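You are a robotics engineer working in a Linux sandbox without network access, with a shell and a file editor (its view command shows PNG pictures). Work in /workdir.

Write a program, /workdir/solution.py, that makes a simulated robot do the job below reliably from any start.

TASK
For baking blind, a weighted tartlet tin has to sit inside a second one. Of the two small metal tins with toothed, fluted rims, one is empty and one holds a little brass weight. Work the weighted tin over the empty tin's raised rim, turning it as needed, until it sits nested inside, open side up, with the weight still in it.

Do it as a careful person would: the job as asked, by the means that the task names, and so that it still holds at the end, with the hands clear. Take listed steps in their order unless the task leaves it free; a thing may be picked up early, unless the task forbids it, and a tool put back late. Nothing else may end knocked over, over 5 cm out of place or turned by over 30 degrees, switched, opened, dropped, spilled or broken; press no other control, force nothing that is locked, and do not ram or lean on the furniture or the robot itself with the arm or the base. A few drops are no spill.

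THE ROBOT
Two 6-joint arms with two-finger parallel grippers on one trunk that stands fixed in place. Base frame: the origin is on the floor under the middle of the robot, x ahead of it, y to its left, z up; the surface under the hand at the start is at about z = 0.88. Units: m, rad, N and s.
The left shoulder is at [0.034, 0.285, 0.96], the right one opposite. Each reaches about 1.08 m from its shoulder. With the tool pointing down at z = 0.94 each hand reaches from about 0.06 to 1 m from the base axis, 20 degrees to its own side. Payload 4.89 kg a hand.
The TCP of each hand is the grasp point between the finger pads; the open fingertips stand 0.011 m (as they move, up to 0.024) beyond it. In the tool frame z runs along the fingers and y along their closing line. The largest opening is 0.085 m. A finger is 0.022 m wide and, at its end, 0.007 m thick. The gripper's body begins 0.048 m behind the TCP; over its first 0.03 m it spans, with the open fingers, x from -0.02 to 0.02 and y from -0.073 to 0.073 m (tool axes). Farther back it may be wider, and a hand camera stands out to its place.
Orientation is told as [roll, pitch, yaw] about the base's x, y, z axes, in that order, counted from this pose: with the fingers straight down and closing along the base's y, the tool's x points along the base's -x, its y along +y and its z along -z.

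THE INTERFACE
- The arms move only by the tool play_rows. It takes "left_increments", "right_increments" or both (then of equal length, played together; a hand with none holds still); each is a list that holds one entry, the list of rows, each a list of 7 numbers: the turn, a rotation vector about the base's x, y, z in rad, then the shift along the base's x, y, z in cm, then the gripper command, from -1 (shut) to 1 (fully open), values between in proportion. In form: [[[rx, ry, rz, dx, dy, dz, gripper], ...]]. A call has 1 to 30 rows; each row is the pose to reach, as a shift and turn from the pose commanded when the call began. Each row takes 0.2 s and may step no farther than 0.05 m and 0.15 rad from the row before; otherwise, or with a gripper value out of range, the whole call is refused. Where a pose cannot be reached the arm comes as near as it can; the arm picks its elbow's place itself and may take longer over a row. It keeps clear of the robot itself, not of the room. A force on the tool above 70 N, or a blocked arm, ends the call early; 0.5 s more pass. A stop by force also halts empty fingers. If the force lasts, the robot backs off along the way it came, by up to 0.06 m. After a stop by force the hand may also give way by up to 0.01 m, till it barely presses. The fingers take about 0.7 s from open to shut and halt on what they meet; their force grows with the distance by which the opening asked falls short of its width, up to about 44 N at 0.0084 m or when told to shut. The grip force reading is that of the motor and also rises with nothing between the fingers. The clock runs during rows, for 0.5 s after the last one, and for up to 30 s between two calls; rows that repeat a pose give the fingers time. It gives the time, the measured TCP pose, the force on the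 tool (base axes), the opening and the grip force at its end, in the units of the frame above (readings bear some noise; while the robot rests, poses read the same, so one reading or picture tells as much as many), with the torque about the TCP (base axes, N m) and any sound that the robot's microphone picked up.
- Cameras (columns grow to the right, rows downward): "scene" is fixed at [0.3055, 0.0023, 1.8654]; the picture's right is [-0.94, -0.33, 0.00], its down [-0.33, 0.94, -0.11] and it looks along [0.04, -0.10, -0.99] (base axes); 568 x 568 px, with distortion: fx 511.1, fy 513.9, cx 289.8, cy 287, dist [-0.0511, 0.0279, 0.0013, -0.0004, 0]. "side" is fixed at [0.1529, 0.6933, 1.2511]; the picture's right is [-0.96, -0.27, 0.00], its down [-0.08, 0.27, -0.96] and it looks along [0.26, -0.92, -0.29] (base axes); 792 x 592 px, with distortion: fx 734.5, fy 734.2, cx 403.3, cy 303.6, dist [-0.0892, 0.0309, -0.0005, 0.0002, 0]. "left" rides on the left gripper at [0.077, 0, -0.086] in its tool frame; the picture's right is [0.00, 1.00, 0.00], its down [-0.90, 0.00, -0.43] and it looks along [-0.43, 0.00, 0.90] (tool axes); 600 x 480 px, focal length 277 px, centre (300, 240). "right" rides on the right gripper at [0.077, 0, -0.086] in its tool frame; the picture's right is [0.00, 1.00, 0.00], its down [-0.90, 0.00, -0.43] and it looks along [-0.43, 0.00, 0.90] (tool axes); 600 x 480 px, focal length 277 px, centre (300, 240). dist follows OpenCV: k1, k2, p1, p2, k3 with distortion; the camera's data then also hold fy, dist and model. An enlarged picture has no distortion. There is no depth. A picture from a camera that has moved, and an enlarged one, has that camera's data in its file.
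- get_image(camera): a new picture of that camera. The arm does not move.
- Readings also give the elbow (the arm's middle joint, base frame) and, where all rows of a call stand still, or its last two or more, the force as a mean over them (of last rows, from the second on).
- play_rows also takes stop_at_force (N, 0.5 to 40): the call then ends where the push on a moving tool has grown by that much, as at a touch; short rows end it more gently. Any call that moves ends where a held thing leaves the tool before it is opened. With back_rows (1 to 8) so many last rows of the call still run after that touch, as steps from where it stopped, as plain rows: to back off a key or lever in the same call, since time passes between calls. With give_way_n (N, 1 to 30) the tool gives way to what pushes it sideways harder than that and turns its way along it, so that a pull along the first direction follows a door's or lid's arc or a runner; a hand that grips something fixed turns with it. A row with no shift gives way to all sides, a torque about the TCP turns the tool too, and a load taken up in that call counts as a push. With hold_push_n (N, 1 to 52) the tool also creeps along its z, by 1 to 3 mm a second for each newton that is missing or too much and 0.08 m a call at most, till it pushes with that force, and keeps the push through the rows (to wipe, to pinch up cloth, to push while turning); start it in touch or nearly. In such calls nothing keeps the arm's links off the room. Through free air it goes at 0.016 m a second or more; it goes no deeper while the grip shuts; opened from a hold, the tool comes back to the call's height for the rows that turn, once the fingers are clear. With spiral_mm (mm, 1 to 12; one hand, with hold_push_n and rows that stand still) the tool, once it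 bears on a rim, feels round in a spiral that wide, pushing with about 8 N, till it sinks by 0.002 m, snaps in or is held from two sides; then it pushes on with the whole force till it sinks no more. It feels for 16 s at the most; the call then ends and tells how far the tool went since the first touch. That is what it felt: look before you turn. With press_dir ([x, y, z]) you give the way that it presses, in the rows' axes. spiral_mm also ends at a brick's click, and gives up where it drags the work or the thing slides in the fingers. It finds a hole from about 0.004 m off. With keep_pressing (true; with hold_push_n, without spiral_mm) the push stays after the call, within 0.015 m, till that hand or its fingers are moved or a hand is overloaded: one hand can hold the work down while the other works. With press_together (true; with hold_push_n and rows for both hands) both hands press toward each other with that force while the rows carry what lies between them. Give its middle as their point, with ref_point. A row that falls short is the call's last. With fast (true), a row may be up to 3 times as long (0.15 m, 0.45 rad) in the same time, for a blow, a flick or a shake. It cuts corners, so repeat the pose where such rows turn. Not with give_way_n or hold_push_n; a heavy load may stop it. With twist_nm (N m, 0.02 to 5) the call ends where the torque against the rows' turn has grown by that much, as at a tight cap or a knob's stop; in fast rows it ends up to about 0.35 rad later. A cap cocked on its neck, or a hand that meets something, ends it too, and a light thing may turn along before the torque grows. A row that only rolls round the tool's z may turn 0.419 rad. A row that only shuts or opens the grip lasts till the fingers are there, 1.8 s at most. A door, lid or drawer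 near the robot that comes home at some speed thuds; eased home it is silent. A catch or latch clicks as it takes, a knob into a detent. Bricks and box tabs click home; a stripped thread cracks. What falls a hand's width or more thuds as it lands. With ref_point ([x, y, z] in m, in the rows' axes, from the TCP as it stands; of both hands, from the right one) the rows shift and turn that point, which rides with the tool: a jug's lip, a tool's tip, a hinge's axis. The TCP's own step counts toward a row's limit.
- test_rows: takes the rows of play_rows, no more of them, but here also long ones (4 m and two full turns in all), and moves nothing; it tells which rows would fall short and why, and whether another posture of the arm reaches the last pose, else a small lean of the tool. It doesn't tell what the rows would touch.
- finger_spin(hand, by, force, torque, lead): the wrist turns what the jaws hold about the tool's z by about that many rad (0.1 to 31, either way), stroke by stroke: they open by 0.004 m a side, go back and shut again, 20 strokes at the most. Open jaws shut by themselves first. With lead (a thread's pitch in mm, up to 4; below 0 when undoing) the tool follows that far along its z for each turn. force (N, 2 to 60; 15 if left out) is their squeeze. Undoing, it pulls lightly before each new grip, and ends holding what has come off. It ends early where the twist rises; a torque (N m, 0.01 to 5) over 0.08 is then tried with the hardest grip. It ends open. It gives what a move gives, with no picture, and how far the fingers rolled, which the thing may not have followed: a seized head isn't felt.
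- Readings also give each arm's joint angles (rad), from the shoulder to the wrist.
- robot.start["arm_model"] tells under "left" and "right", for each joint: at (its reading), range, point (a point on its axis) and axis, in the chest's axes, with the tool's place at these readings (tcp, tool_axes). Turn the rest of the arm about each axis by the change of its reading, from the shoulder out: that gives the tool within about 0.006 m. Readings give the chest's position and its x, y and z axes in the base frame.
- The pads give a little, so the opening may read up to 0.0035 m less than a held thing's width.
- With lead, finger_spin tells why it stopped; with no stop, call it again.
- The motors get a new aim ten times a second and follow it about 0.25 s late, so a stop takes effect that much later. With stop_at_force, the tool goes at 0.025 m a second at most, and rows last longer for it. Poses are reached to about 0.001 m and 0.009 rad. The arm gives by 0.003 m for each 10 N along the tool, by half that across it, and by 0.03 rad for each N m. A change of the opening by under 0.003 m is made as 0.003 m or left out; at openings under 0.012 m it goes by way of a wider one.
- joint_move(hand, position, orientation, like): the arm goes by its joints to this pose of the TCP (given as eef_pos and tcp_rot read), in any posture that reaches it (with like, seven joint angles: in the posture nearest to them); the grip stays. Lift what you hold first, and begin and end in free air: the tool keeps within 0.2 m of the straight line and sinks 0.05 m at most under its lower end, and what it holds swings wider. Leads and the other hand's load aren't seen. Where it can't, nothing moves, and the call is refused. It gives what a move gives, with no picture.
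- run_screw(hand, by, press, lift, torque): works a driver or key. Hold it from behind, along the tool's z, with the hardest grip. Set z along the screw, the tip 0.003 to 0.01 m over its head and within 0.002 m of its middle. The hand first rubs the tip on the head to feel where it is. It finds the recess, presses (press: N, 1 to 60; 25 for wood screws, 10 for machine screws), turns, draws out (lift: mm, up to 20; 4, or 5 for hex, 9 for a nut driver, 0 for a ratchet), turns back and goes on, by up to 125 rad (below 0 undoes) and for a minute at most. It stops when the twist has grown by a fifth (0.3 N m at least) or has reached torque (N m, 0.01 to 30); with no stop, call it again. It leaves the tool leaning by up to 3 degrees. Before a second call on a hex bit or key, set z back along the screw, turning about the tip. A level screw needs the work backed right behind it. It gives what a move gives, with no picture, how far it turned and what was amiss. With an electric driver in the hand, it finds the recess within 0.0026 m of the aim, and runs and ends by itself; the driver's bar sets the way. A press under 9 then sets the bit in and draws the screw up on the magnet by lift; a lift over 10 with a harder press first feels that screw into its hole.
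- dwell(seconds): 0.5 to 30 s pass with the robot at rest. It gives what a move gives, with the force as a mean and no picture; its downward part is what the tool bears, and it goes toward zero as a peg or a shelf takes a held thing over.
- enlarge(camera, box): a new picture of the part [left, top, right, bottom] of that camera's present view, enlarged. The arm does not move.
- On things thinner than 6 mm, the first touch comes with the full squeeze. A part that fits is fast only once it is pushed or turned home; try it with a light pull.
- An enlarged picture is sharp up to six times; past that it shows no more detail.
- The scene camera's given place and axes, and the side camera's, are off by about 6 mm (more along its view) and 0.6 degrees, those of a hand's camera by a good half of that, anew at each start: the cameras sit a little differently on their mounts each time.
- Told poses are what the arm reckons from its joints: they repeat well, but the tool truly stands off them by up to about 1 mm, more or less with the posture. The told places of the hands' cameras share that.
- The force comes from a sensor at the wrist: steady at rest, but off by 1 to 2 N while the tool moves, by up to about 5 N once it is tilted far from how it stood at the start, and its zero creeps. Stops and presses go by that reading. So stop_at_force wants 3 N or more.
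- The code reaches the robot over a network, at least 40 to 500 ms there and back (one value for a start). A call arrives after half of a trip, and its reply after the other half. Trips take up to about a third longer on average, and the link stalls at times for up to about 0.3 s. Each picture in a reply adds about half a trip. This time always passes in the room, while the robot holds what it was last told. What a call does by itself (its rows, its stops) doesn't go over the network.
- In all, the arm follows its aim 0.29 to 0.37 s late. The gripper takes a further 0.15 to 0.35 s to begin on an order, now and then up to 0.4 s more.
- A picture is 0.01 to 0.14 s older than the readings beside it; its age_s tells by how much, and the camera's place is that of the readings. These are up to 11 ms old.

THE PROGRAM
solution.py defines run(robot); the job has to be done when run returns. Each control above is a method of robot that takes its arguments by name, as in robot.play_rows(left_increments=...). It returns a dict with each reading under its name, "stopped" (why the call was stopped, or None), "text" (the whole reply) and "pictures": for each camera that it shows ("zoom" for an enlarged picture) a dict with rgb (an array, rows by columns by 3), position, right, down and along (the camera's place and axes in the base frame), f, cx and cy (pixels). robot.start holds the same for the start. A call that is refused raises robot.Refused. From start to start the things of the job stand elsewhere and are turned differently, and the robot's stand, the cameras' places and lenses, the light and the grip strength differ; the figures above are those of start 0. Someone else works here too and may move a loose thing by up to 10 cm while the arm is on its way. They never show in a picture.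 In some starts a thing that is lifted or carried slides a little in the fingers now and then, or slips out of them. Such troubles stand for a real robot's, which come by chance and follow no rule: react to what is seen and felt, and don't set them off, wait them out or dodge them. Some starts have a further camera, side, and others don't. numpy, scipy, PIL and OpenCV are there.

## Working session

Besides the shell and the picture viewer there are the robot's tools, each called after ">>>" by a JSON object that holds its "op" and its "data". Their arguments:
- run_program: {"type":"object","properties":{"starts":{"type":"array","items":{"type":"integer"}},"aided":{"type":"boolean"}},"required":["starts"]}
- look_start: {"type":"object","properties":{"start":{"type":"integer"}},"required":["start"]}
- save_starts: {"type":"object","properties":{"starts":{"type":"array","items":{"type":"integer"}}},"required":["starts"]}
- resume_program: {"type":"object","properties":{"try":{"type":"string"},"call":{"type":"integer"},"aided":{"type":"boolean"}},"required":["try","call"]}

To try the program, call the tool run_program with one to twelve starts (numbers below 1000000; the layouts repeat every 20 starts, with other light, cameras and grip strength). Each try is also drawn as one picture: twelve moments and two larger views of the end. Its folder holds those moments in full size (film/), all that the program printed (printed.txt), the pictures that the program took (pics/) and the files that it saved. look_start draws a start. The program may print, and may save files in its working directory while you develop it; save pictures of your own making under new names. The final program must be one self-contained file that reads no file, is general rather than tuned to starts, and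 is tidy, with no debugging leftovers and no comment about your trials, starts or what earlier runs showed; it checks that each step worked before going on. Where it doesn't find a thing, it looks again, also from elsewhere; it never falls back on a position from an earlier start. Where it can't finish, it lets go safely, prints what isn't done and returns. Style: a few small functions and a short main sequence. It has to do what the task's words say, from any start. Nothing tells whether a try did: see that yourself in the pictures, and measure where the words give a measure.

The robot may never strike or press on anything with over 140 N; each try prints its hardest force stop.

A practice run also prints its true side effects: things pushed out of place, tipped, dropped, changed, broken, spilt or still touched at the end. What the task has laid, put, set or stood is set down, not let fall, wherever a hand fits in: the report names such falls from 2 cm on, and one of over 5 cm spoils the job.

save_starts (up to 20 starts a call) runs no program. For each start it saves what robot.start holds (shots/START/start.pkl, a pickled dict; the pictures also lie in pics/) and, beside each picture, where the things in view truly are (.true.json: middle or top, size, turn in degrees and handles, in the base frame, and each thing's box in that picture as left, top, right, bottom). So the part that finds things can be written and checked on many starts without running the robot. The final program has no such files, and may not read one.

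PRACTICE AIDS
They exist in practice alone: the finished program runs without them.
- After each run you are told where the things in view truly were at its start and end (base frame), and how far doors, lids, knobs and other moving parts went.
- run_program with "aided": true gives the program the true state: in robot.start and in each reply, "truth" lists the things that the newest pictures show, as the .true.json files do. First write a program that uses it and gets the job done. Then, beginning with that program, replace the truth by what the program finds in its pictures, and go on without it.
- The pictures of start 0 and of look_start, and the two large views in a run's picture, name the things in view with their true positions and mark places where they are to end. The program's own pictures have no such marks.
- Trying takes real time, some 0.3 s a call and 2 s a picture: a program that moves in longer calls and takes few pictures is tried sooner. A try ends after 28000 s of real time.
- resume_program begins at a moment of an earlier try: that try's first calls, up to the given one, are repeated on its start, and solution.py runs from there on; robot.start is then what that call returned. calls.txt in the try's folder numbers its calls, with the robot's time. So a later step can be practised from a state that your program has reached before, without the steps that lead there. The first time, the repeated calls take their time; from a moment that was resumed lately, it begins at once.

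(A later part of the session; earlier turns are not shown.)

>>> {"op": "run_program", "data": {"starts": [50,51,52,53,54,55,56,58,59,60,337,341]}}

```text
start 50: the program ran to its end; ended at 93 s after 62 calls; force stops 0; side effects: none; picture: runs/027_start50/film.png
truly, at the start (base frame, m): fluted tartlet tin middle [0.35, 0.1, 0.889], turned 120.0 degrees; fluted tartlet tin middle [0.414, 0.0, 0.889], turned -153.0 degrees; pudding basin middle [0.58, -0.19, 0.908], turned 90.0 degrees; lettuce leaf middle [0.588, 0.289, 0.912], turned 145.0 degrees; lettuce leaf middle [0.608, 0.299, 0.905], turned 120.0 degrees; salad bowl middle [0.61, 0.3, 0.91], turned 90.0 degrees; lettuce leaf middle [0.61, 0.3, 0.893], turned 90.0 degrees; onion middle [0.586, -0.034, 0.91], turned 90.0 degrees; sponge middle [0.515, 0.47, 0.895]; dial middle [0.57, -0.45, 0.928], turned to 0.0 degrees (shut 0.0, open 355.0); apple middle [0.583, 0.094, 0.909], turned 91.0 degrees; five hundred gram weight middle [0.75, -0.22, 0.906], turned -90.0 degrees; churn crank middle [0.649, 0.571, 0.99], turned to -0.1 degrees (shut 0.0, open 360.0); two hundred gram weight middle [0.75, -0.158, 0.899], turned -90.0 degrees; kitchen timer middle [0.57, -0.45, 0.897], turned -90.0 degrees; hundred gram weight middle [0.75, -0.096, 0.895], turned -90.0 degrees
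truly, at the end (base frame, m): fluted tartlet tin middle [0.415, 0.0, 0.9], turned 117.0 degrees; fluted tartlet tin middle [0.414, 0.0, 0.889], turned -153.0 degrees; dial middle [0.57, -0.45, 0.928], turned to 0.0 degrees (shut 0.0, open 355.0); sponge middle [0.515, 0.47, 0.895]; kitchen timer middle [0.57, -0.45, 0.897], turned -90.0 degrees; churn crank middle [0.649, 0.571, 0.99], turned to -0.1 degrees (shut 0.0, open 360.0); lettuce leaf middle [0.588, 0.289, 0.912], turned 145.0 degrees; lettuce leaf middle [0.608, 0.299, 0.905], turned 120.0 degrees; salad bowl middle [0.61, 0.3, 0.91], turned 90.0 degrees; lettuce leaf middle [0.61, 0.3, 0.893], turned 90.0 degrees; butter churn middle [0.651, 0.58, 0.98], turned -90.0 degrees; rice jug middle [0.708, -0.43, 0.925], turned -180.0 degrees; nutcracker lever middle [0.62, -0.75, 1.122], turned to -95.0 degrees (shut -95.0, open 3.0); pudding basin middle [0.58, -0.19, 0.908], turned 90.0 degrees; apple middle [0.583, 0.094, 0.909], turned 91.0 degrees
truly, parts that move: dial turns from 0 (shut) to 355 (open) degrees: 0 at the start, 0 to 0 on the way, 0 at the end; churn crank turns from 0 (shut) to 360 (open) degrees: -0.1 at the start, -0.1 to -0.1 on the way, -0.1 at the end; salad spinner lid turns from 0 (shut) to 100 (open) degrees: -0 at the start, -0 to -0 on the way, -0 at the end; nutcracker lever turns from -95 (shut) to 3 (open) degrees: -95 at the start, -95 to -95 on the way, -95 at the end
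Done: the weighted tin sits nested in the empty one.

start 51: the program ran to its end; ended at 88 s after 61 calls; force stops 0; side effects: none; picture: runs/027_start51/film.png
truly, at the start (base frame, m): fluted tartlet tin middle [0.4, 0.1, 0.889], turned 120.0 degrees; fluted tartlet tin middle [0.484, -0.083, 0.889], turned -150.0 degrees; lettuce leaf middle [0.638, 0.289, 0.912], turned 145.0 degrees; lettuce leaf middle [0.658, 0.299, 0.905], turned 120.0 degrees; salad bowl middle [0.66, 0.3, 0.91], turned 90.0 degrees; lettuce leaf middle [0.66, 0.3, 0.893], turned 90.0 degrees; pudding basin middle [0.63, -0.19, 0.908], turned 90.0 degrees; twenty gram weight middle [0.4, 0.1, 0.893], turned 90.0 degrees; apple middle [0.633, 0.094, 0.909], turned 91.0 degrees; sponge middle [0.565, 0.47, 0.895]; onion middle [0.636, -0.034, 0.91], turned 90.0 degrees; dial middle [0.62, -0.45, 0.928], turned to 0.0 degrees (shut 0.0, open 355.0); five hundred gram weight middle [0.8, -0.22, 0.906], turned -90.0 degrees; two hundred gram weight middle [0.8, -0.158, 0.899], turned -90.0 degrees; kitchen timer middle [0.62, -0.45, 0.897], turned -90.0 degrees; churn crank middle [0.699, 0.571, 0.99], turned to -0.1 degrees (shut 0.0, open 360.0)
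truly, at the end (base frame, m): fluted tartlet tin middle [0.484, -0.083, 0.9], turned 120.0 degrees; fluted tartlet tin middle [0.484, -0.083, 0.889], turned -150.0 degrees; dial middle [0.62, -0.45, 0.928], turned to 0.0 degrees (shut 0.0, open 355.0); sponge middle [0.565, 0.47, 0.895]; kitchen timer middle [0.62, -0.45, 0.897], turned -90.0 degrees; churn crank middle [0.699, 0.571, 0.99], turned to -0.1 degrees (shut 0.0, open 360.0); lettuce leaf middle [0.638, 0.289, 0.912], turned 145.0 degrees; lettuce leaf middle [0.658, 0.299, 0.905], turned 120.0 degrees; salad bowl middle [0.66, 0.3, 0.91], turned 90.0 degrees; lettuce leaf middle [0.66, 0.3, 0.893], turned 90.0 degrees; butter churn middle [0.701, 0.58, 0.98], turned -90.0 degrees; pudding basin middle [0.63, -0.19, 0.908], turned 90.0 degrees; nutcracker lever middle [0.67, -0.75, 1.122], turned to -95.0 degrees (shut -95.0, open 3.0); rice jug middle [0.758, -0.43, 0.925], turned -180.0 degrees; twenty gram weight middle [0.484, -0.083, 0.904], turned 90.0 degrees
truly, parts that move: dial turns from 0 (shut) to 355 (open) degrees: 0 at the start, 0 to 0 on the way, 0 at the end; churn crank turns from 0 (shut) to 360 (open) degrees: -0.1 at the start, -0.1 to -0.1 on the way, -0.1 at the end; nutcracker lever turns from -95 (shut) to 3 (open) degrees: -95 at the start, -95 to -95 on the way, -95 at the end
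Done: the weighted tin sits nested in the empty one.

start 52: the program ran to its end; ended at 102 s after 60 calls; force stops 0; side effects: none; picture: runs/027_start52/film.png
truly, at the start (base frame, m): fluted tartlet tin middle [0.4, 0.15, 0.889], turned 120.0 degrees; fluted tartlet tin middle [0.318, -0.142, 0.889], turned 39.0 degrees; apple middle [0.633, 0.144, 0.909], turned 91.0 degrees; lettuce leaf middle [0.638, 0.339, 0.912], turned 145.0 degrees; twenty gram weight middle [0.4, 0.15, 0.893], turned 90.0 degrees; lettuce leaf middle [0.658, 0.349, 0.905], turned 120.0 degrees; pudding basin middle [0.63, -0.14, 0.908], turned 90.0 degrees; salad bowl middle [0.66, 0.35, 0.91], turned 90.0 degrees; lettuce leaf middle [0.66, 0.35, 0.893], turned 90.0 degrees; dial middle [0.62, -0.4, 0.928], turned to 0.0 degrees (shut 0.0, open 355.0); onion middle [0.636, 0.016, 0.91], turned 90.0 degrees; kitchen timer middle [0.62, -0.4, 0.897], turned -90.0 degrees; sponge middle [0.565, 0.52, 0.895]; rice jug middle [0.758, -0.38, 0.925], turned -180.0 degrees; five hundred gram weight middle [0.8, -0.17, 0.906], turned -90.0 degrees; two hundred gram weight middle [0.8, -0.108, 0.899], turned -90.0 degrees
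truly, at the end (base frame, m): fluted tartlet tin middle [0.318, -0.142, 0.9], turned 129.0 degrees; fluted tartlet tin middle [0.318, -0.142, 0.889], turned 39.0 degrees; dial middle [0.62, -0.4, 0.928], turned to 0.0 degrees (shut 0.0, open 355.0); sponge middle [0.565, 0.52, 0.895]; kitchen timer middle [0.62, -0.4, 0.897], turned -90.0 degrees; lettuce leaf middle [0.638, 0.339, 0.912], turned 145.0 degrees; lettuce leaf middle [0.658, 0.349, 0.905], turned 120.0 degrees; salad bowl middle [0.66, 0.35, 0.91], turned 90.0 degrees; lettuce leaf middle [0.66, 0.35, 0.893], turned 90.0 degrees; nutcracker lever middle [0.67, -0.7, 1.122], turned to -95.0 degrees (shut -95.0, open 3.0); churn crank middle [0.699, 0.621, 0.99], turned to -0.1 degrees (shut 0.0, open 360.0); rice jug middle [0.758, -0.38, 0.925], turned -180.0 degrees; twenty gram weight middle [0.318, -0.143, 0.904], turned 99.0 degrees; butter churn middle [0.701, 0.63, 0.98], turned -90.0 degrees; apple middle [0.633, 0.144, 0.909], turned 91.0 degrees; pudding basin middle [0.63, -0.14, 0.908], turned 90.0 degrees
truly, parts that move: dial turns from 0 (shut) to 355 (open) degrees: 0 at the start, 0 to 0 on the way, 0 at the end; churn crank turns from 0 (shut) to 360 (open) degrees: -0.1 at the start, -0.1 to -0.1 on the way, -0.1 at the end; nutcracker lever turns from -95 (shut) to 3 (open) degrees: -95 at the start, -95 to -95 on the way, -95 at the end
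Done: the weighted tin sits nested in the empty one.

start 53: the program ran to its end; ended at 93 s after 61 calls; force stops 0; side effects: none; picture: runs/027_start53/film.png
truly, at the start (base frame, m): fluted tartlet tin middle [0.4, 0.15, 0.889], turned 120.0 degrees; fluted tartlet tin middle [0.318, -0.16, 0.889], turned 120.0 degrees; dial middle [0.62, -0.4, 0.928], turned to 0.0 degrees (shut 0.0, open 355.0); kitchen timer middle [0.62, -0.4, 0.897], turned -90.0 degrees; rice jug middle [0.758, -0.38, 0.925], turned -180.0 degrees; pudding basin middle [0.63, -0.14, 0.908], turned 90.0 degrees; apple middle [0.633, 0.144, 0.909], turned 91.0 degrees; lettuce leaf middle [0.638, 0.34, 0.912], turned 145.0 degrees; five hundred gram weight middle [0.8, -0.17, 0.906], turned -90.0 degrees; lettuce leaf middle [0.658, 0.35, 0.905], turned 120.0 degrees; salad bowl middle [0.66, 0.35, 0.91], turned 90.0 degrees; lettuce leaf middle [0.66, 0.35, 0.893], turned 90.0 degrees; two hundred gram weight middle [0.8, -0.108, 0.899], turned -90.0 degrees; twenty gram weight middle [0.4, 0.15, 0.893], turned 90.0 degrees; onion middle [0.636, 0.016, 0.91], turned 90.0 degrees; right balance pan middle [0.96, -0.165, 0.999], turned to -0.0 degrees (shut -12.0, open 12.0)
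truly, at the end (base frame, m): fluted tartlet tin middle [0.318, -0.16, 0.9], turned 120.0 degrees; fluted tartlet tin middle [0.318, -0.16, 0.889], turned 120.0 degrees; dial middle [0.62, -0.4, 0.928], turned to 0.0 degrees (shut 0.0, open 355.0); sponge middle [0.565, 0.52, 0.895]; kitchen timer middle [0.62, -0.4, 0.897], turned -90.0 degrees; lettuce leaf middle [0.638, 0.34, 0.912], turned 145.0 degrees; lettuce leaf middle [0.658, 0.35, 0.905], turned 120.0 degrees; salad bowl middle [0.66, 0.35, 0.91], turned 90.0 degrees; lettuce leaf middle [0.66, 0.35, 0.893], turned 90.0 degrees; nutcracker lever middle [0.67, -0.7, 1.122], turned to -95.0 degrees (shut -95.0, open 3.0); churn crank middle [0.699, 0.621, 0.99], turned to -0.1 degrees (shut 0.0, open 360.0); twenty gram weight middle [0.318, -0.16, 0.904], turned 90.0 degrees; rice jug middle [0.758, -0.38, 0.925], turned -180.0 degrees; butter churn middle [0.7, 0.63, 0.98], turned -90.0 degrees; apple middle [0.633, 0.144, 0.909], turned 91.0 degrees; pudding basin middle [0.63, -0.14, 0.908], turned 90.0 degrees
truly, parts that move: dial turns from 0 (shut) to 355 (open) degrees: 0 at the start, 0 to 0 on the way, 0 at the end; right balance pan turns from -12 (shut) to 12 (open) degrees: -0 at the start, -0 to -0 on the way, -0 at the end; salad spinner crank turns from 0 (shut) to 360 (open) degrees: 0 at the start, 0 to 0 on the way, 0 at the end; churn crank turns from 0 (shut) to 360 (open) degrees: -0.1 at the start, -0.1 to -0.1 on the way, -0.1 at the end; nutcracker lever turns from -95 (shut) to 3 (open) degrees: -95 at the start, -95 to -95 on the way, -95 at the end
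Done: the weighted tin sits nested in the empty one.

start 54: the program ran to its end; ended at 179 s after 127 calls; force stops 0; side effects: none; picture: runs/027_start54/film.png
truly, at the start (base frame, m): fluted tartlet tin middle [0.4, 0.15, 0.889], turned 120.0 degrees; fluted tartlet tin middle [0.472, -0.161, 0.889], turned 110.0 degrees; dial middle [0.62, -0.4, 0.928], turned to 0.0 degrees (shut 0.0, open 355.0); apple middle [0.633, 0.144, 0.909], turned 91.0 degrees; twenty gram weight middle [0.4, 0.15, 0.893], turned 90.0 degrees; lettuce leaf middle [0.638, 0.339, 0.912], turned 145.0 degrees; kitchen timer middle [0.62, -0.4, 0.897], turned -90.0 degrees; pudding basin middle [0.63, -0.14, 0.908], turned 90.0 degrees; lettuce leaf middle [0.658, 0.349, 0.905], turned 120.0 degrees; salad bowl middle [0.66, 0.35, 0.91], turned 90.0 degrees; lettuce leaf middle [0.66, 0.35, 0.893], turned 90.0 degrees; onion middle [0.636, 0.016, 0.91], turned 90.0 degrees; rice jug middle [0.758, -0.38, 0.925], turned -180.0 degrees; five hundred gram weight middle [0.8, -0.17, 0.906], turned -90.0 degrees; sponge middle [0.565, 0.52, 0.895]; two hundred gram weight middle [0.8, -0.108, 0.899], turned -90.0 degrees
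truly, at the end (base frame, m): fluted tartlet tin middle [0.473, -0.161, 0.9], turned 110.0 degrees; fluted tartlet tin middle [0.472, -0.161, 0.889], turned 110.0 degrees; dial middle [0.62, -0.4, 0.928], turned to 0.0 degrees (shut 0.0, open 355.0); sponge middle [0.565, 0.52, 0.895]; kitchen timer middle [0.62, -0.4, 0.897], turned -90.0 degrees; lettuce leaf middle [0.638, 0.339, 0.912], turned 145.0 degrees; lettuce leaf middle [0.658, 0.349, 0.905], turned 120.0 degrees; salad bowl middle [0.66, 0.35, 0.91], turned 90.0 degrees; lettuce leaf middle [0.66, 0.35, 0.893], turned 90.0 degrees; nutcracker lever middle [0.67, -0.7, 1.122], turned to -95.0 degrees (shut -95.0, open 3.0); churn crank middle [0.699, 0.621, 0.99], turned to -0.1 degrees (shut 0.0, open 360.0); twenty gram weight middle [0.471, -0.169, 0.904], turned 80.0 degrees; rice jug middle [0.758, -0.38, 0.925], turned -180.0 degrees; butter churn middle [0.701, 0.63, 0.98], turned -90.0 degrees; apple middle [0.633, 0.144, 0.909], turned 91.0 degrees; pudding basin middle [0.63, -0.14, 0.908], turned 90.0 degrees
truly, parts that move: dial turns from 0 (shut) to 355 (open) degrees: 0 at the start, 0 to 0 on the way, 0 at the end; churn crank turns from 0 (shut) to 360 (open) degrees: -0.1 at the start, -0.1 to -0.1 on the way, -0.1 at the end; nutcracker lever turns from -95 (shut) to 3 (open) degrees: -95 at the start, -95 to -95 on the way, -95 at the end
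Trouble: stopped in row 8 (right hand): the held thing left the tool; the commanded pose is now the measured one
Trouble: stopped in row 6 (right hand): the held thing left the tool; the commanded pose is now the measured one
Done: the weighted tin sits nested in the empty one.

start 55: the program ran to its end; ended at 135 s after 94 calls; force stops 0; side effects: none; picture: runs/027_start55/film.png
truly, at the start (base frame, m): fluted tartlet tin middle [0.4, 0.15, 0.889], turned 120.0 degrees; fluted tartlet tin middle [0.463, -0.001, 0.889], turned 126.0 degrees; lettuce leaf middle [0.638, 0.339, 0.912], turned 145.0 degrees; lettuce leaf middle [0.658, 0.349, 0.905], turned 120.0 degrees; salad bowl middle [0.66, 0.35, 0.91], turned 90.0 degrees; lettuce leaf middle [0.66, 0.35, 0.893], turned 90.0 degrees; apple middle [0.633, 0.144, 0.909], turned 91.0 degrees; sponge middle [0.565, 0.52, 0.895]; pudding basin middle [0.63, -0.14, 0.908], turned 90.0 degrees; onion middle [0.636, 0.016, 0.91], turned 90.0 degrees; churn crank middle [0.699, 0.621, 0.99], turned to -0.1 degrees (shut 0.0, open 360.0); twenty gram weight middle [0.4, 0.15, 0.893], turned 90.0 degrees; butter churn middle [0.701, 0.63, 0.98], turned -90.0 degrees; salad spinner lid middle [0.957, 0.34, 1.01], turned to -0.0 degrees (shut 0.0, open 100.0); spinner basket middle [0.96, 0.34, 0.934], turned to -0.0 degrees (shut 0.0, open 360.0); salad spinner middle [0.967, 0.321, 0.955], turned -90.0 degrees
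truly, at the end (base frame, m): fluted tartlet tin middle [0.463, -0.001, 0.9], turned 126.0 degrees; fluted tartlet tin middle [0.463, -0.001, 0.889], turned 125.0 degrees; dial middle [0.62, -0.4, 0.928], turned to 0.0 degrees (shut 0.0, open 355.0); sponge middle [0.565, 0.52, 0.895]; kitchen timer middle [0.62, -0.4, 0.897], turned -90.0 degrees; lettuce leaf middle [0.638, 0.339, 0.912], turned 145.0 degrees; lettuce leaf middle [0.658, 0.349, 0.905], turned 120.0 degrees; salad bowl middle [0.66, 0.35, 0.91], turned 90.0 degrees; lettuce leaf middle [0.66, 0.35, 0.893], turned 90.0 degrees; nutcracker lever middle [0.67, -0.7, 1.122], turned to -95.0 degrees (shut -95.0, open 3.0); rice jug middle [0.758, -0.38, 0.925], turned -180.0 degrees; butter churn middle [0.701, 0.63, 0.98], turned -90.0 degrees; apple middle [0.633, 0.144, 0.909], turned 91.0 degrees; pudding basin middle [0.63, -0.14, 0.908], turned 90.0 degrees
truly, parts that move: churn crank turns from 0 (shut) to 360 (open) degrees: -0.1 at the start, -0.1 to -0.1 on the way, -0.1 at the end; salad spinner lid turns from 0 (shut) to 100 (open) degrees: -0 at the start, -0 to -0 on the way, -0 at the end; spinner basket turns from 0 (shut) to 360 (open) degrees: -0 at the start, -0 to -0 on the way, -0 at the end; dial turns from 0 (shut) to 355 (open) degrees: 0 at the start, 0 to 0 on the way, 0 at the end; nutcracker lever turns from -95 (shut) to 3 (open) degrees: -95 at the start, -95 to -95 on the way, -95 at the end
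Trouble: stopped in row 8 (left hand): the held thing left the tool; the commanded pose is now the measured one
Done: the weighted tin sits nested in the empty one.

start 56: the program ran to its end; ended at 93 s after 61 calls; force stops 0; side effects: none; picture: runs/027_start56/film.png
truly, at the start (base frame, m): fluted tartlet tin middle [0.4, 0.15, 0.889], turned 120.0 degrees; fluted tartlet tin middle [0.464, -0.142, 0.889], turned 107.0 degrees; lettuce leaf middle [0.638, 0.339, 0.912], turned 145.0 degrees; apple middle [0.633, 0.144, 0.909], turned 91.0 degrees; lettuce leaf middle [0.658, 0.349, 0.905], turned 120.0 degrees; salad bowl middle [0.66, 0.35, 0.91], turned 90.0 degrees; lettuce leaf middle [0.66, 0.35, 0.893], turned 90.0 degrees; twenty gram weight middle [0.4, 0.15, 0.893], turned 90.0 degrees; pudding basin middle [0.63, -0.14, 0.908], turned 90.0 degrees; onion middle [0.636, 0.016, 0.91], turned 90.0 degrees; sponge middle [0.565, 0.52, 0.895]; dial middle [0.62, -0.4, 0.928], turned to 0.0 degrees (shut 0.0, open 355.0); kitchen timer middle [0.62, -0.4, 0.897], turned -90.0 degrees; churn crank middle [0.699, 0.621, 0.99], turned to -0.1 degrees (shut 0.0, open 360.0)
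truly, at the end (base frame, m): fluted tartlet tin middle [0.464, -0.142, 0.9], turned 108.0 degrees; fluted tartlet tin middle [0.464, -0.141, 0.889], turned 107.0 degrees; dial middle [0.62, -0.4, 0.928], turned to 0.0 degrees (shut 0.0, open 355.0); sponge middle [0.565, 0.52, 0.895]; kitchen timer middle [0.62, -0.4, 0.897], turned -90.0 degrees; lettuce leaf middle [0.638, 0.339, 0.912], turned 145.0 degrees; lettuce leaf middle [0.658, 0.349, 0.905], turned 120.0 degrees; salad bowl middle [0.66, 0.35, 0.91], turned 90.0 degrees; lettuce leaf middle [0.66, 0.35, 0.893], turned 90.0 degrees; nutcracker lever middle [0.67, -0.7, 1.122], turned to -95.0 degrees (shut -95.0, open 3.0); churn crank middle [0.699, 0.621, 0.99], turned to -0.1 degrees (shut 0.0, open 360.0); twenty gram weight middle [0.464, -0.141, 0.904], turned 78.0 degrees; rice jug middle [0.758, -0.38, 0.925], turned -180.0 degrees; butter churn middle [0.701, 0.63, 0.98], turned -90.0 degrees; apple middle [0.633, 0.144, 0.909], turned 91.0 degrees; pudding basin middle [0.63, -0.14, 0.908], turned 90.0 degrees
truly, parts that move: dial turns from 0 (shut) to 355 (open) degrees: 0 at the start, 0 to 0 on the way, 0 at the end; churn crank turns from 0 (shut) to 360 (open) degrees: -0.1 at the start, -0.1 to -0.1 on the way, -0.1 at the end; nutcracker lever turns from -95 (shut) to 3 (open) degrees: -95 at the start, -95 to -95 on the way, -95 at the end
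Done: the weighted tin sits nested in the empty one.

start 58: the program ran to its end; ended at 106 s after 61 calls; force stops 0; side effects: none; picture: runs/027_start58/film.png
truly, at the start (base frame, m): fluted tartlet tin middle [0.4, 0.15, 0.889], turned 120.0 degrees; fluted tartlet tin middle [0.478, -0.095, 0.889], turned 2.0 degrees; pudding basin middle [0.63, -0.14, 0.908], turned 90.0 degrees; onion middle [0.636, 0.016, 0.91], turned 90.0 degrees; apple middle [0.633, 0.144, 0.909], turned 91.0 degrees; lettuce leaf middle [0.638, 0.339, 0.912], turned 145.0 degrees; dial middle [0.62, -0.4, 0.928], turned to 0.0 degrees (shut 0.0, open 355.0); twenty gram weight middle [0.4, 0.15, 0.893], turned 90.0 degrees; lettuce leaf middle [0.658, 0.349, 0.905], turned 120.0 degrees; salad bowl middle [0.66, 0.35, 0.91], turned 90.0 degrees; kitchen timer middle [0.62, -0.4, 0.897], turned -90.0 degrees; lettuce leaf middle [0.66, 0.35, 0.893], turned 90.0 degrees; five hundred gram weight middle [0.8, -0.17, 0.906], turned -90.0 degrees; two hundred gram weight middle [0.8, -0.108, 0.899], turned -90.0 degrees; hundred gram weight middle [0.8, -0.046, 0.895], turned -90.0 degrees; rice jug middle [0.758, -0.38, 0.925], turned -180.0 degrees
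truly, at the end (base frame, m): fluted tartlet tin middle [0.479, -0.095, 0.9], turned 122.0 degrees; fluted tartlet tin middle [0.478, -0.095, 0.889], turned 2.0 degrees; dial middle [0.62, -0.4, 0.928], turned to 0.0 degrees (shut 0.0, open 355.0); sponge middle [0.565, 0.52, 0.895]; kitchen timer middle [0.62, -0.4, 0.897], turned -90.0 degrees; lettuce leaf middle [0.638, 0.339, 0.912], turned 145.0 degrees; lettuce leaf middle [0.658, 0.349, 0.905], turned 120.0 degrees; salad bowl middle [0.66, 0.35, 0.91], turned 90.0 degrees; lettuce leaf middle [0.66, 0.35, 0.893], turned 90.0 degrees; nutcracker lever middle [0.67, -0.7, 1.122], turned to -95.0 degrees (shut -95.0, open 3.0); churn crank middle [0.699, 0.621, 0.99], turned to -0.1 degrees (shut 0.0, open 360.0); rice jug middle [0.758, -0.38, 0.925], turned -180.0 degrees; butter churn middle [0.701, 0.63, 0.98], turned -90.0 degrees; apple middle [0.633, 0.144, 0.909], turned 91.0 degrees; twenty gram weight middle [0.478, -0.095, 0.904], turned 92.0 degrees; pudding basin middle [0.63, -0.14, 0.908], turned 90.0 degrees
truly, parts that move: dial turns from 0 (shut) to 355 (open) degrees: 0 at the start, 0 to 0 on the way, 0 at the end; churn crank turns from 0 (shut) to 360 (open) degrees: -0.1 at the start, -0.1 to -0.1 on the way, -0.1 at the end; nutcracker lever turns from -95 (shut) to 3 (open) degrees: -95 at the start, -95 to -95 on the way, -95 at the end
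Done: the weighted tin sits nested in the empty one.

start 59: the program ran to its end; ended at 89 s after 64 calls; force stops 0; side effects: none; picture: runs/027_start59/film.png
truly, at the start (base frame, m): fluted tartlet tin middle [0.4, 0.1, 0.889], turned 120.0 degrees; fluted tartlet tin middle [0.453, -0.054, 0.889], turned -112.0 degrees; lettuce leaf middle [0.638, 0.289, 0.912], turned 145.0 degrees; lettuce leaf middle [0.658, 0.299, 0.905], turned 120.0 degrees; salad bowl middle [0.66, 0.3, 0.91], turned 90.0 degrees; lettuce leaf middle [0.66, 0.3, 0.893], turned 90.0 degrees; pudding basin middle [0.63, -0.19, 0.908], turned 90.0 degrees; apple middle [0.633, 0.094, 0.909], turned 91.0 degrees; sponge middle [0.565, 0.47, 0.895]; onion middle [0.636, -0.034, 0.91], turned 90.0 degrees; churn crank middle [0.699, 0.571, 0.99], turned to -0.1 degrees (shut 0.0, open 360.0); dial middle [0.62, -0.45, 0.928], turned to 0.0 degrees (shut 0.0, open 355.0); twenty gram weight middle [0.4, 0.1, 0.893], turned 90.0 degrees; salad spinner lid middle [0.957, 0.29, 1.01], turned to -0.0 degrees (shut 0.0, open 100.0); kitchen timer middle [0.62, -0.45, 0.897], turned -90.0 degrees; butter churn middle [0.701, 0.58, 0.98], turned -90.0 degrees
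truly, at the end (base frame, m): fluted tartlet tin middle [0.453, -0.054, 0.9], turned 127.0 degrees; fluted tartlet tin middle [0.454, -0.054, 0.889], turned -112.0 degrees; dial middle [0.62, -0.45, 0.928], turned to 0.0 degrees (shut 0.0, open 355.0); sponge middle [0.565, 0.47, 0.895]; kitchen timer middle [0.62, -0.45, 0.897], turned -90.0 degrees; churn crank middle [0.699, 0.571, 0.99], turned to -0.1 degrees (shut 0.0, open 360.0); lettuce leaf middle [0.638, 0.289, 0.912], turned 145.0 degrees; lettuce leaf middle [0.658, 0.299, 0.905], turned 120.0 degrees; salad bowl middle [0.66, 0.3, 0.91], turned 90.0 degrees; lettuce leaf middle [0.66, 0.3, 0.893], turned 90.0 degrees; butter churn middle [0.701, 0.58, 0.98], turned -90.0 degrees; pudding basin middle [0.63, -0.19, 0.908], turned 90.0 degrees; nutcracker lever middle [0.67, -0.75, 1.122], turned to -95.0 degrees (shut -95.0, open 3.0); rice jug middle [0.758, -0.43, 0.925], turned -180.0 degrees; coffee mill crank middle [0.67, 0.79, 1.113], turned to -0.0 degrees (shut 0.0, open 360.0)
truly, parts that move: churn crank turns from 0 (shut) to 360 (open) degrees: -0.1 at the start, -0.1 to -0.1 on the way, -0.1 at the end; dial turns from 0 (shut) to 355 (open) degrees: 0 at the start, 0 to 0 on the way, 0 at the end; salad spinner lid turns from 0 (shut) to 100 (open) degrees: -0 at the start, -0 to -0 on the way, -0 at the end; coffee mill crank turns from 0 (shut) to 360 (open) degrees: -0 at the start, -0 to -0 on the way, -0 at the end; nutcracker lever turns from -95 (shut) to 3 (open) degrees: -95 at the start, -95 to -95 on the way, -95 at the end
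Done: the weighted tin sits nested in the empty one.

start 60: the program ran to its end; ended at 86 s after 60 calls; force stops 0; side effects: none; picture: runs/027_start60/film.png
truly, at the start (base frame, m): fluted tartlet tin middle [0.35, 0.1, 0.889], turned 120.0 degrees; fluted tartlet tin middle [0.417, -0.137, 0.889], turned -121.0 degrees; lettuce leaf middle [0.588, 0.289, 0.912], turned 145.0 degrees; lettuce leaf middle [0.608, 0.299, 0.905], turned 120.0 degrees; salad bowl middle [0.61, 0.3, 0.91], turned 90.0 degrees; pudding basin middle [0.58, -0.19, 0.908], turned 90.0 degrees; apple middle [0.583, 0.094, 0.909], turned 91.0 degrees; lettuce leaf middle [0.61, 0.3, 0.893], turned 90.0 degrees; onion middle [0.586, -0.034, 0.91], turned 90.0 degrees; twenty gram weight middle [0.35, 0.1, 0.893], turned 90.0 degrees; dial middle [0.57, -0.45, 0.928], turned to 0.0 degrees (shut 0.0, open 355.0); sponge middle [0.515, 0.47, 0.895]; five hundred gram weight middle [0.75, -0.22, 0.906], turned -90.0 degrees; two hundred gram weight middle [0.75, -0.158, 0.899], turned -90.0 degrees; kitchen timer middle [0.57, -0.45, 0.897], turned -90.0 degrees; hundred gram weight middle [0.75, -0.096, 0.895], turned -90.0 degrees
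truly, at the end (base frame, m): fluted tartlet tin middle [0.417, -0.137, 0.9], turned 119.0 degrees; fluted tartlet tin middle [0.417, -0.137, 0.889], turned -121.0 degrees; dial middle [0.57, -0.45, 0.928], turned to 0.0 degrees (shut 0.0, open 355.0); sponge middle [0.515, 0.47, 0.895]; kitchen timer middle [0.57, -0.45, 0.897], turned -90.0 degrees; churn crank middle [0.649, 0.571, 0.99], turned to -0.1 degrees (shut 0.0, open 360.0); lettuce leaf middle [0.588, 0.289, 0.912], turned 145.0 degrees; lettuce leaf middle [0.608, 0.299, 0.905], turned 120.0 degrees; salad bowl middle [0.61, 0.3, 0.91], turned 90.0 degrees; lettuce leaf middle [0.61, 0.3, 0.893], turned 90.0 degrees; butter churn middle [0.651, 0.58, 0.98], turned -90.0 degrees; rice jug middle [0.708, -0.43, 0.925], turned -180.0 degrees; nutcracker lever middle [0.62, -0.75, 1.122], turned to -95.0 degrees (shut -95.0, open 3.0); pudding basin middle [0.58, -0.19, 0.908], turned 90.0 degrees; twenty gram weight middle [0.417, -0.137, 0.904], turned 89.0 degrees; coffee mill crank middle [0.62, 0.79, 1.113], turned to -0.0 degrees (shut 0.0, open 360.0)
truly, parts that move: dial turns from 0 (shut) to 355 (open) degrees: 0 at the start, 0 to 0 on the way, 0 at the end; churn crank turns from 0 (shut) to 360 (open) degrees: -0.1 at the start, -0.1 to -0.1 on the way, -0.1 at the end; coffee mill crank turns from 0 (shut) to 360 (open) degrees: -0 at the start, -0 to -0 on the way, -0 at the end; nutcracker lever turns from -95 (shut) to 3 (open) degrees: -95 at the start, -95 to -95 on the way, -95 at the end
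Done: the weighted tin sits nested in the empty one.

start 337: the program ran to its end; ended at 106 s after 73 calls; force stops 0; side effects: none; picture: runs/027_start337/film.png
truly, at the start (base frame, m): fluted tartlet tin middle [0.813, 0.106, 0.889], turned 165.0 degrees; fluted tartlet tin middle [0.943, -0.124, 0.889], turned -34.0 degrees; sponge middle [0.668, 0.484, 0.895]; twenty gram weight middle [0.813, 0.106, 0.893], turned 135.0 degrees
truly, at the end (base frame, m): fluted tartlet tin middle [0.942, -0.124, 0.9], turned 147.0 degrees; fluted tartlet tin middle [0.942, -0.124, 0.889], turned -34.0 degrees; sponge middle [0.668, 0.484, 0.895]; churn crank middle [0.692, 0.651, 0.99], turned to -0.1 degrees (shut 0.0, open 360.0); butter churn middle [0.686, 0.658, 0.98], turned -45.0 degrees
truly, parts that move: churn crank turns from 0 (shut) to 360 (open) degrees: -0.1 at the start, -0.1 to -0.1 on the way, -0.1 at the end; dial turns from 0 (shut) to 355 (open) degrees: 0 at the start, 0 to 0 on the way, 0 at the end
Done: the weighted tin sits nested in the empty one.

start 341: the program ran to its end; ended at 101 s after 76 calls; force stops 0; side effects: none; picture: runs/027_start341/film.png
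truly, at the start (base frame, m): fluted tartlet tin middle [0.884, 0.035, 0.889], turned 165.0 degrees; fluted tartlet tin middle [0.947, -0.033, 0.889], turned -149.0 degrees; sponge middle [0.739, 0.414, 0.895]
truly, at the end (base frame, m): fluted tartlet tin middle [0.946, -0.033, 0.9], turned 152.0 degrees; fluted tartlet tin middle [0.947, -0.033, 0.889], turned -149.0 degrees; coffee mill crank middle [0.587, 0.714, 1.113], turned to -0.0 degrees (shut 0.0, open 360.0); churn crank middle [0.762, 0.58, 0.99], turned to -0.1 degrees (shut 0.0, open 360.0); sponge middle [0.739, 0.414, 0.895]; coffee mill drawer middle [0.528, 0.74, 0.92], slid to 0.0 (shut 0.0, open 0.078); coffee mill middle [0.546, 0.758, 0.985], turned -45.0 degrees; butter churn middle [0.757, 0.587, 0.98], turned -45.0 degrees
truly, parts that move: coffee mill crank turns from 0 (shut) to 360 (open) degrees: -0 at the start, -0 to -0 on the way, -0 at the end; churn crank turns from 0 (shut) to 360 (open) degrees: -0.1 at the start, -0.1 to -0.1 on the way, -0.1 at the end; coffee mill drawer slides from 0 (shut) to 78 (open) mm: 0 at the start, 0 to 0 on the way, 0 at the end
Done: the weighted tin sits nested in the empty one.
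```

```bash
cd /workdir && python3 - <<'EOF'
import glob,cv2,numpy as np
ims=[]
for s in [50,51,52,53,54,55,56,58,59,60,337,341]:
    f=sorted(glob.glob(f'runs/027_start{s}/pics/*zoom*.png'))[-1]
    im=cv2.imread(f); k=320/max(im.shape[:2]); im=cv2.resize(im,None,fx=k,fy=k,interpolation=cv2.INTER_AREA)
    o=np.zeros((300,320,3),np.uint8); o[:min(300,im.shape[0]),:im.shape[1]]=im[:300,:320]
    cv2.putText(o,str(s),(4,20),0,0.7,(0,255,0),2); ims.append(o)
cv2.imwrite('v/final_ends.png',np.vstack([np.hstack(ims[i:i+4]) for i in (0,4,8)]))
EOF
cmp solution.py runs/027_start54/solution.py && echo same
```

```text
same
```

View /workdir/v/final_ends.png

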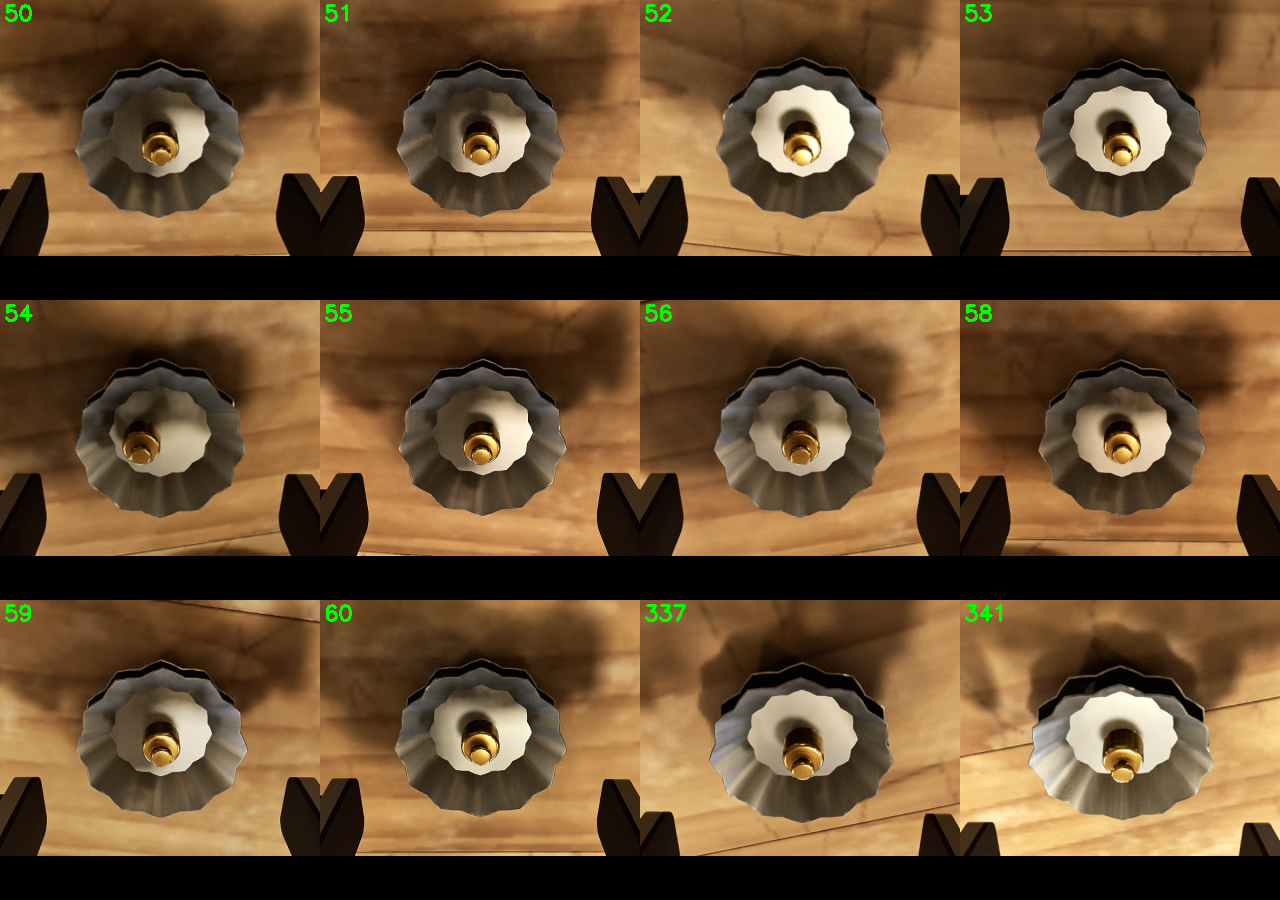

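View /workdir/runs/027_start54/film.png

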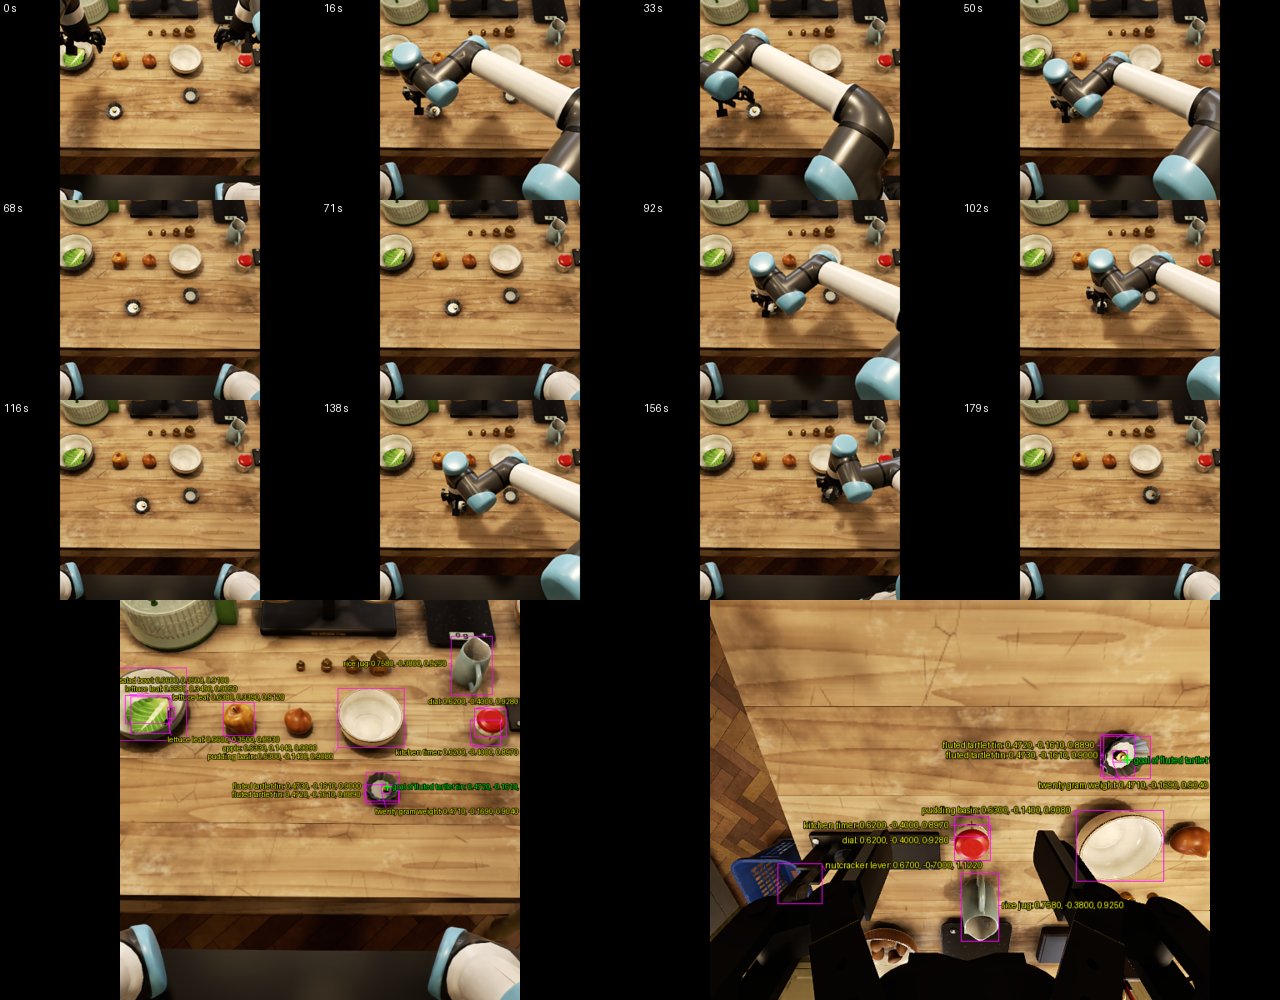

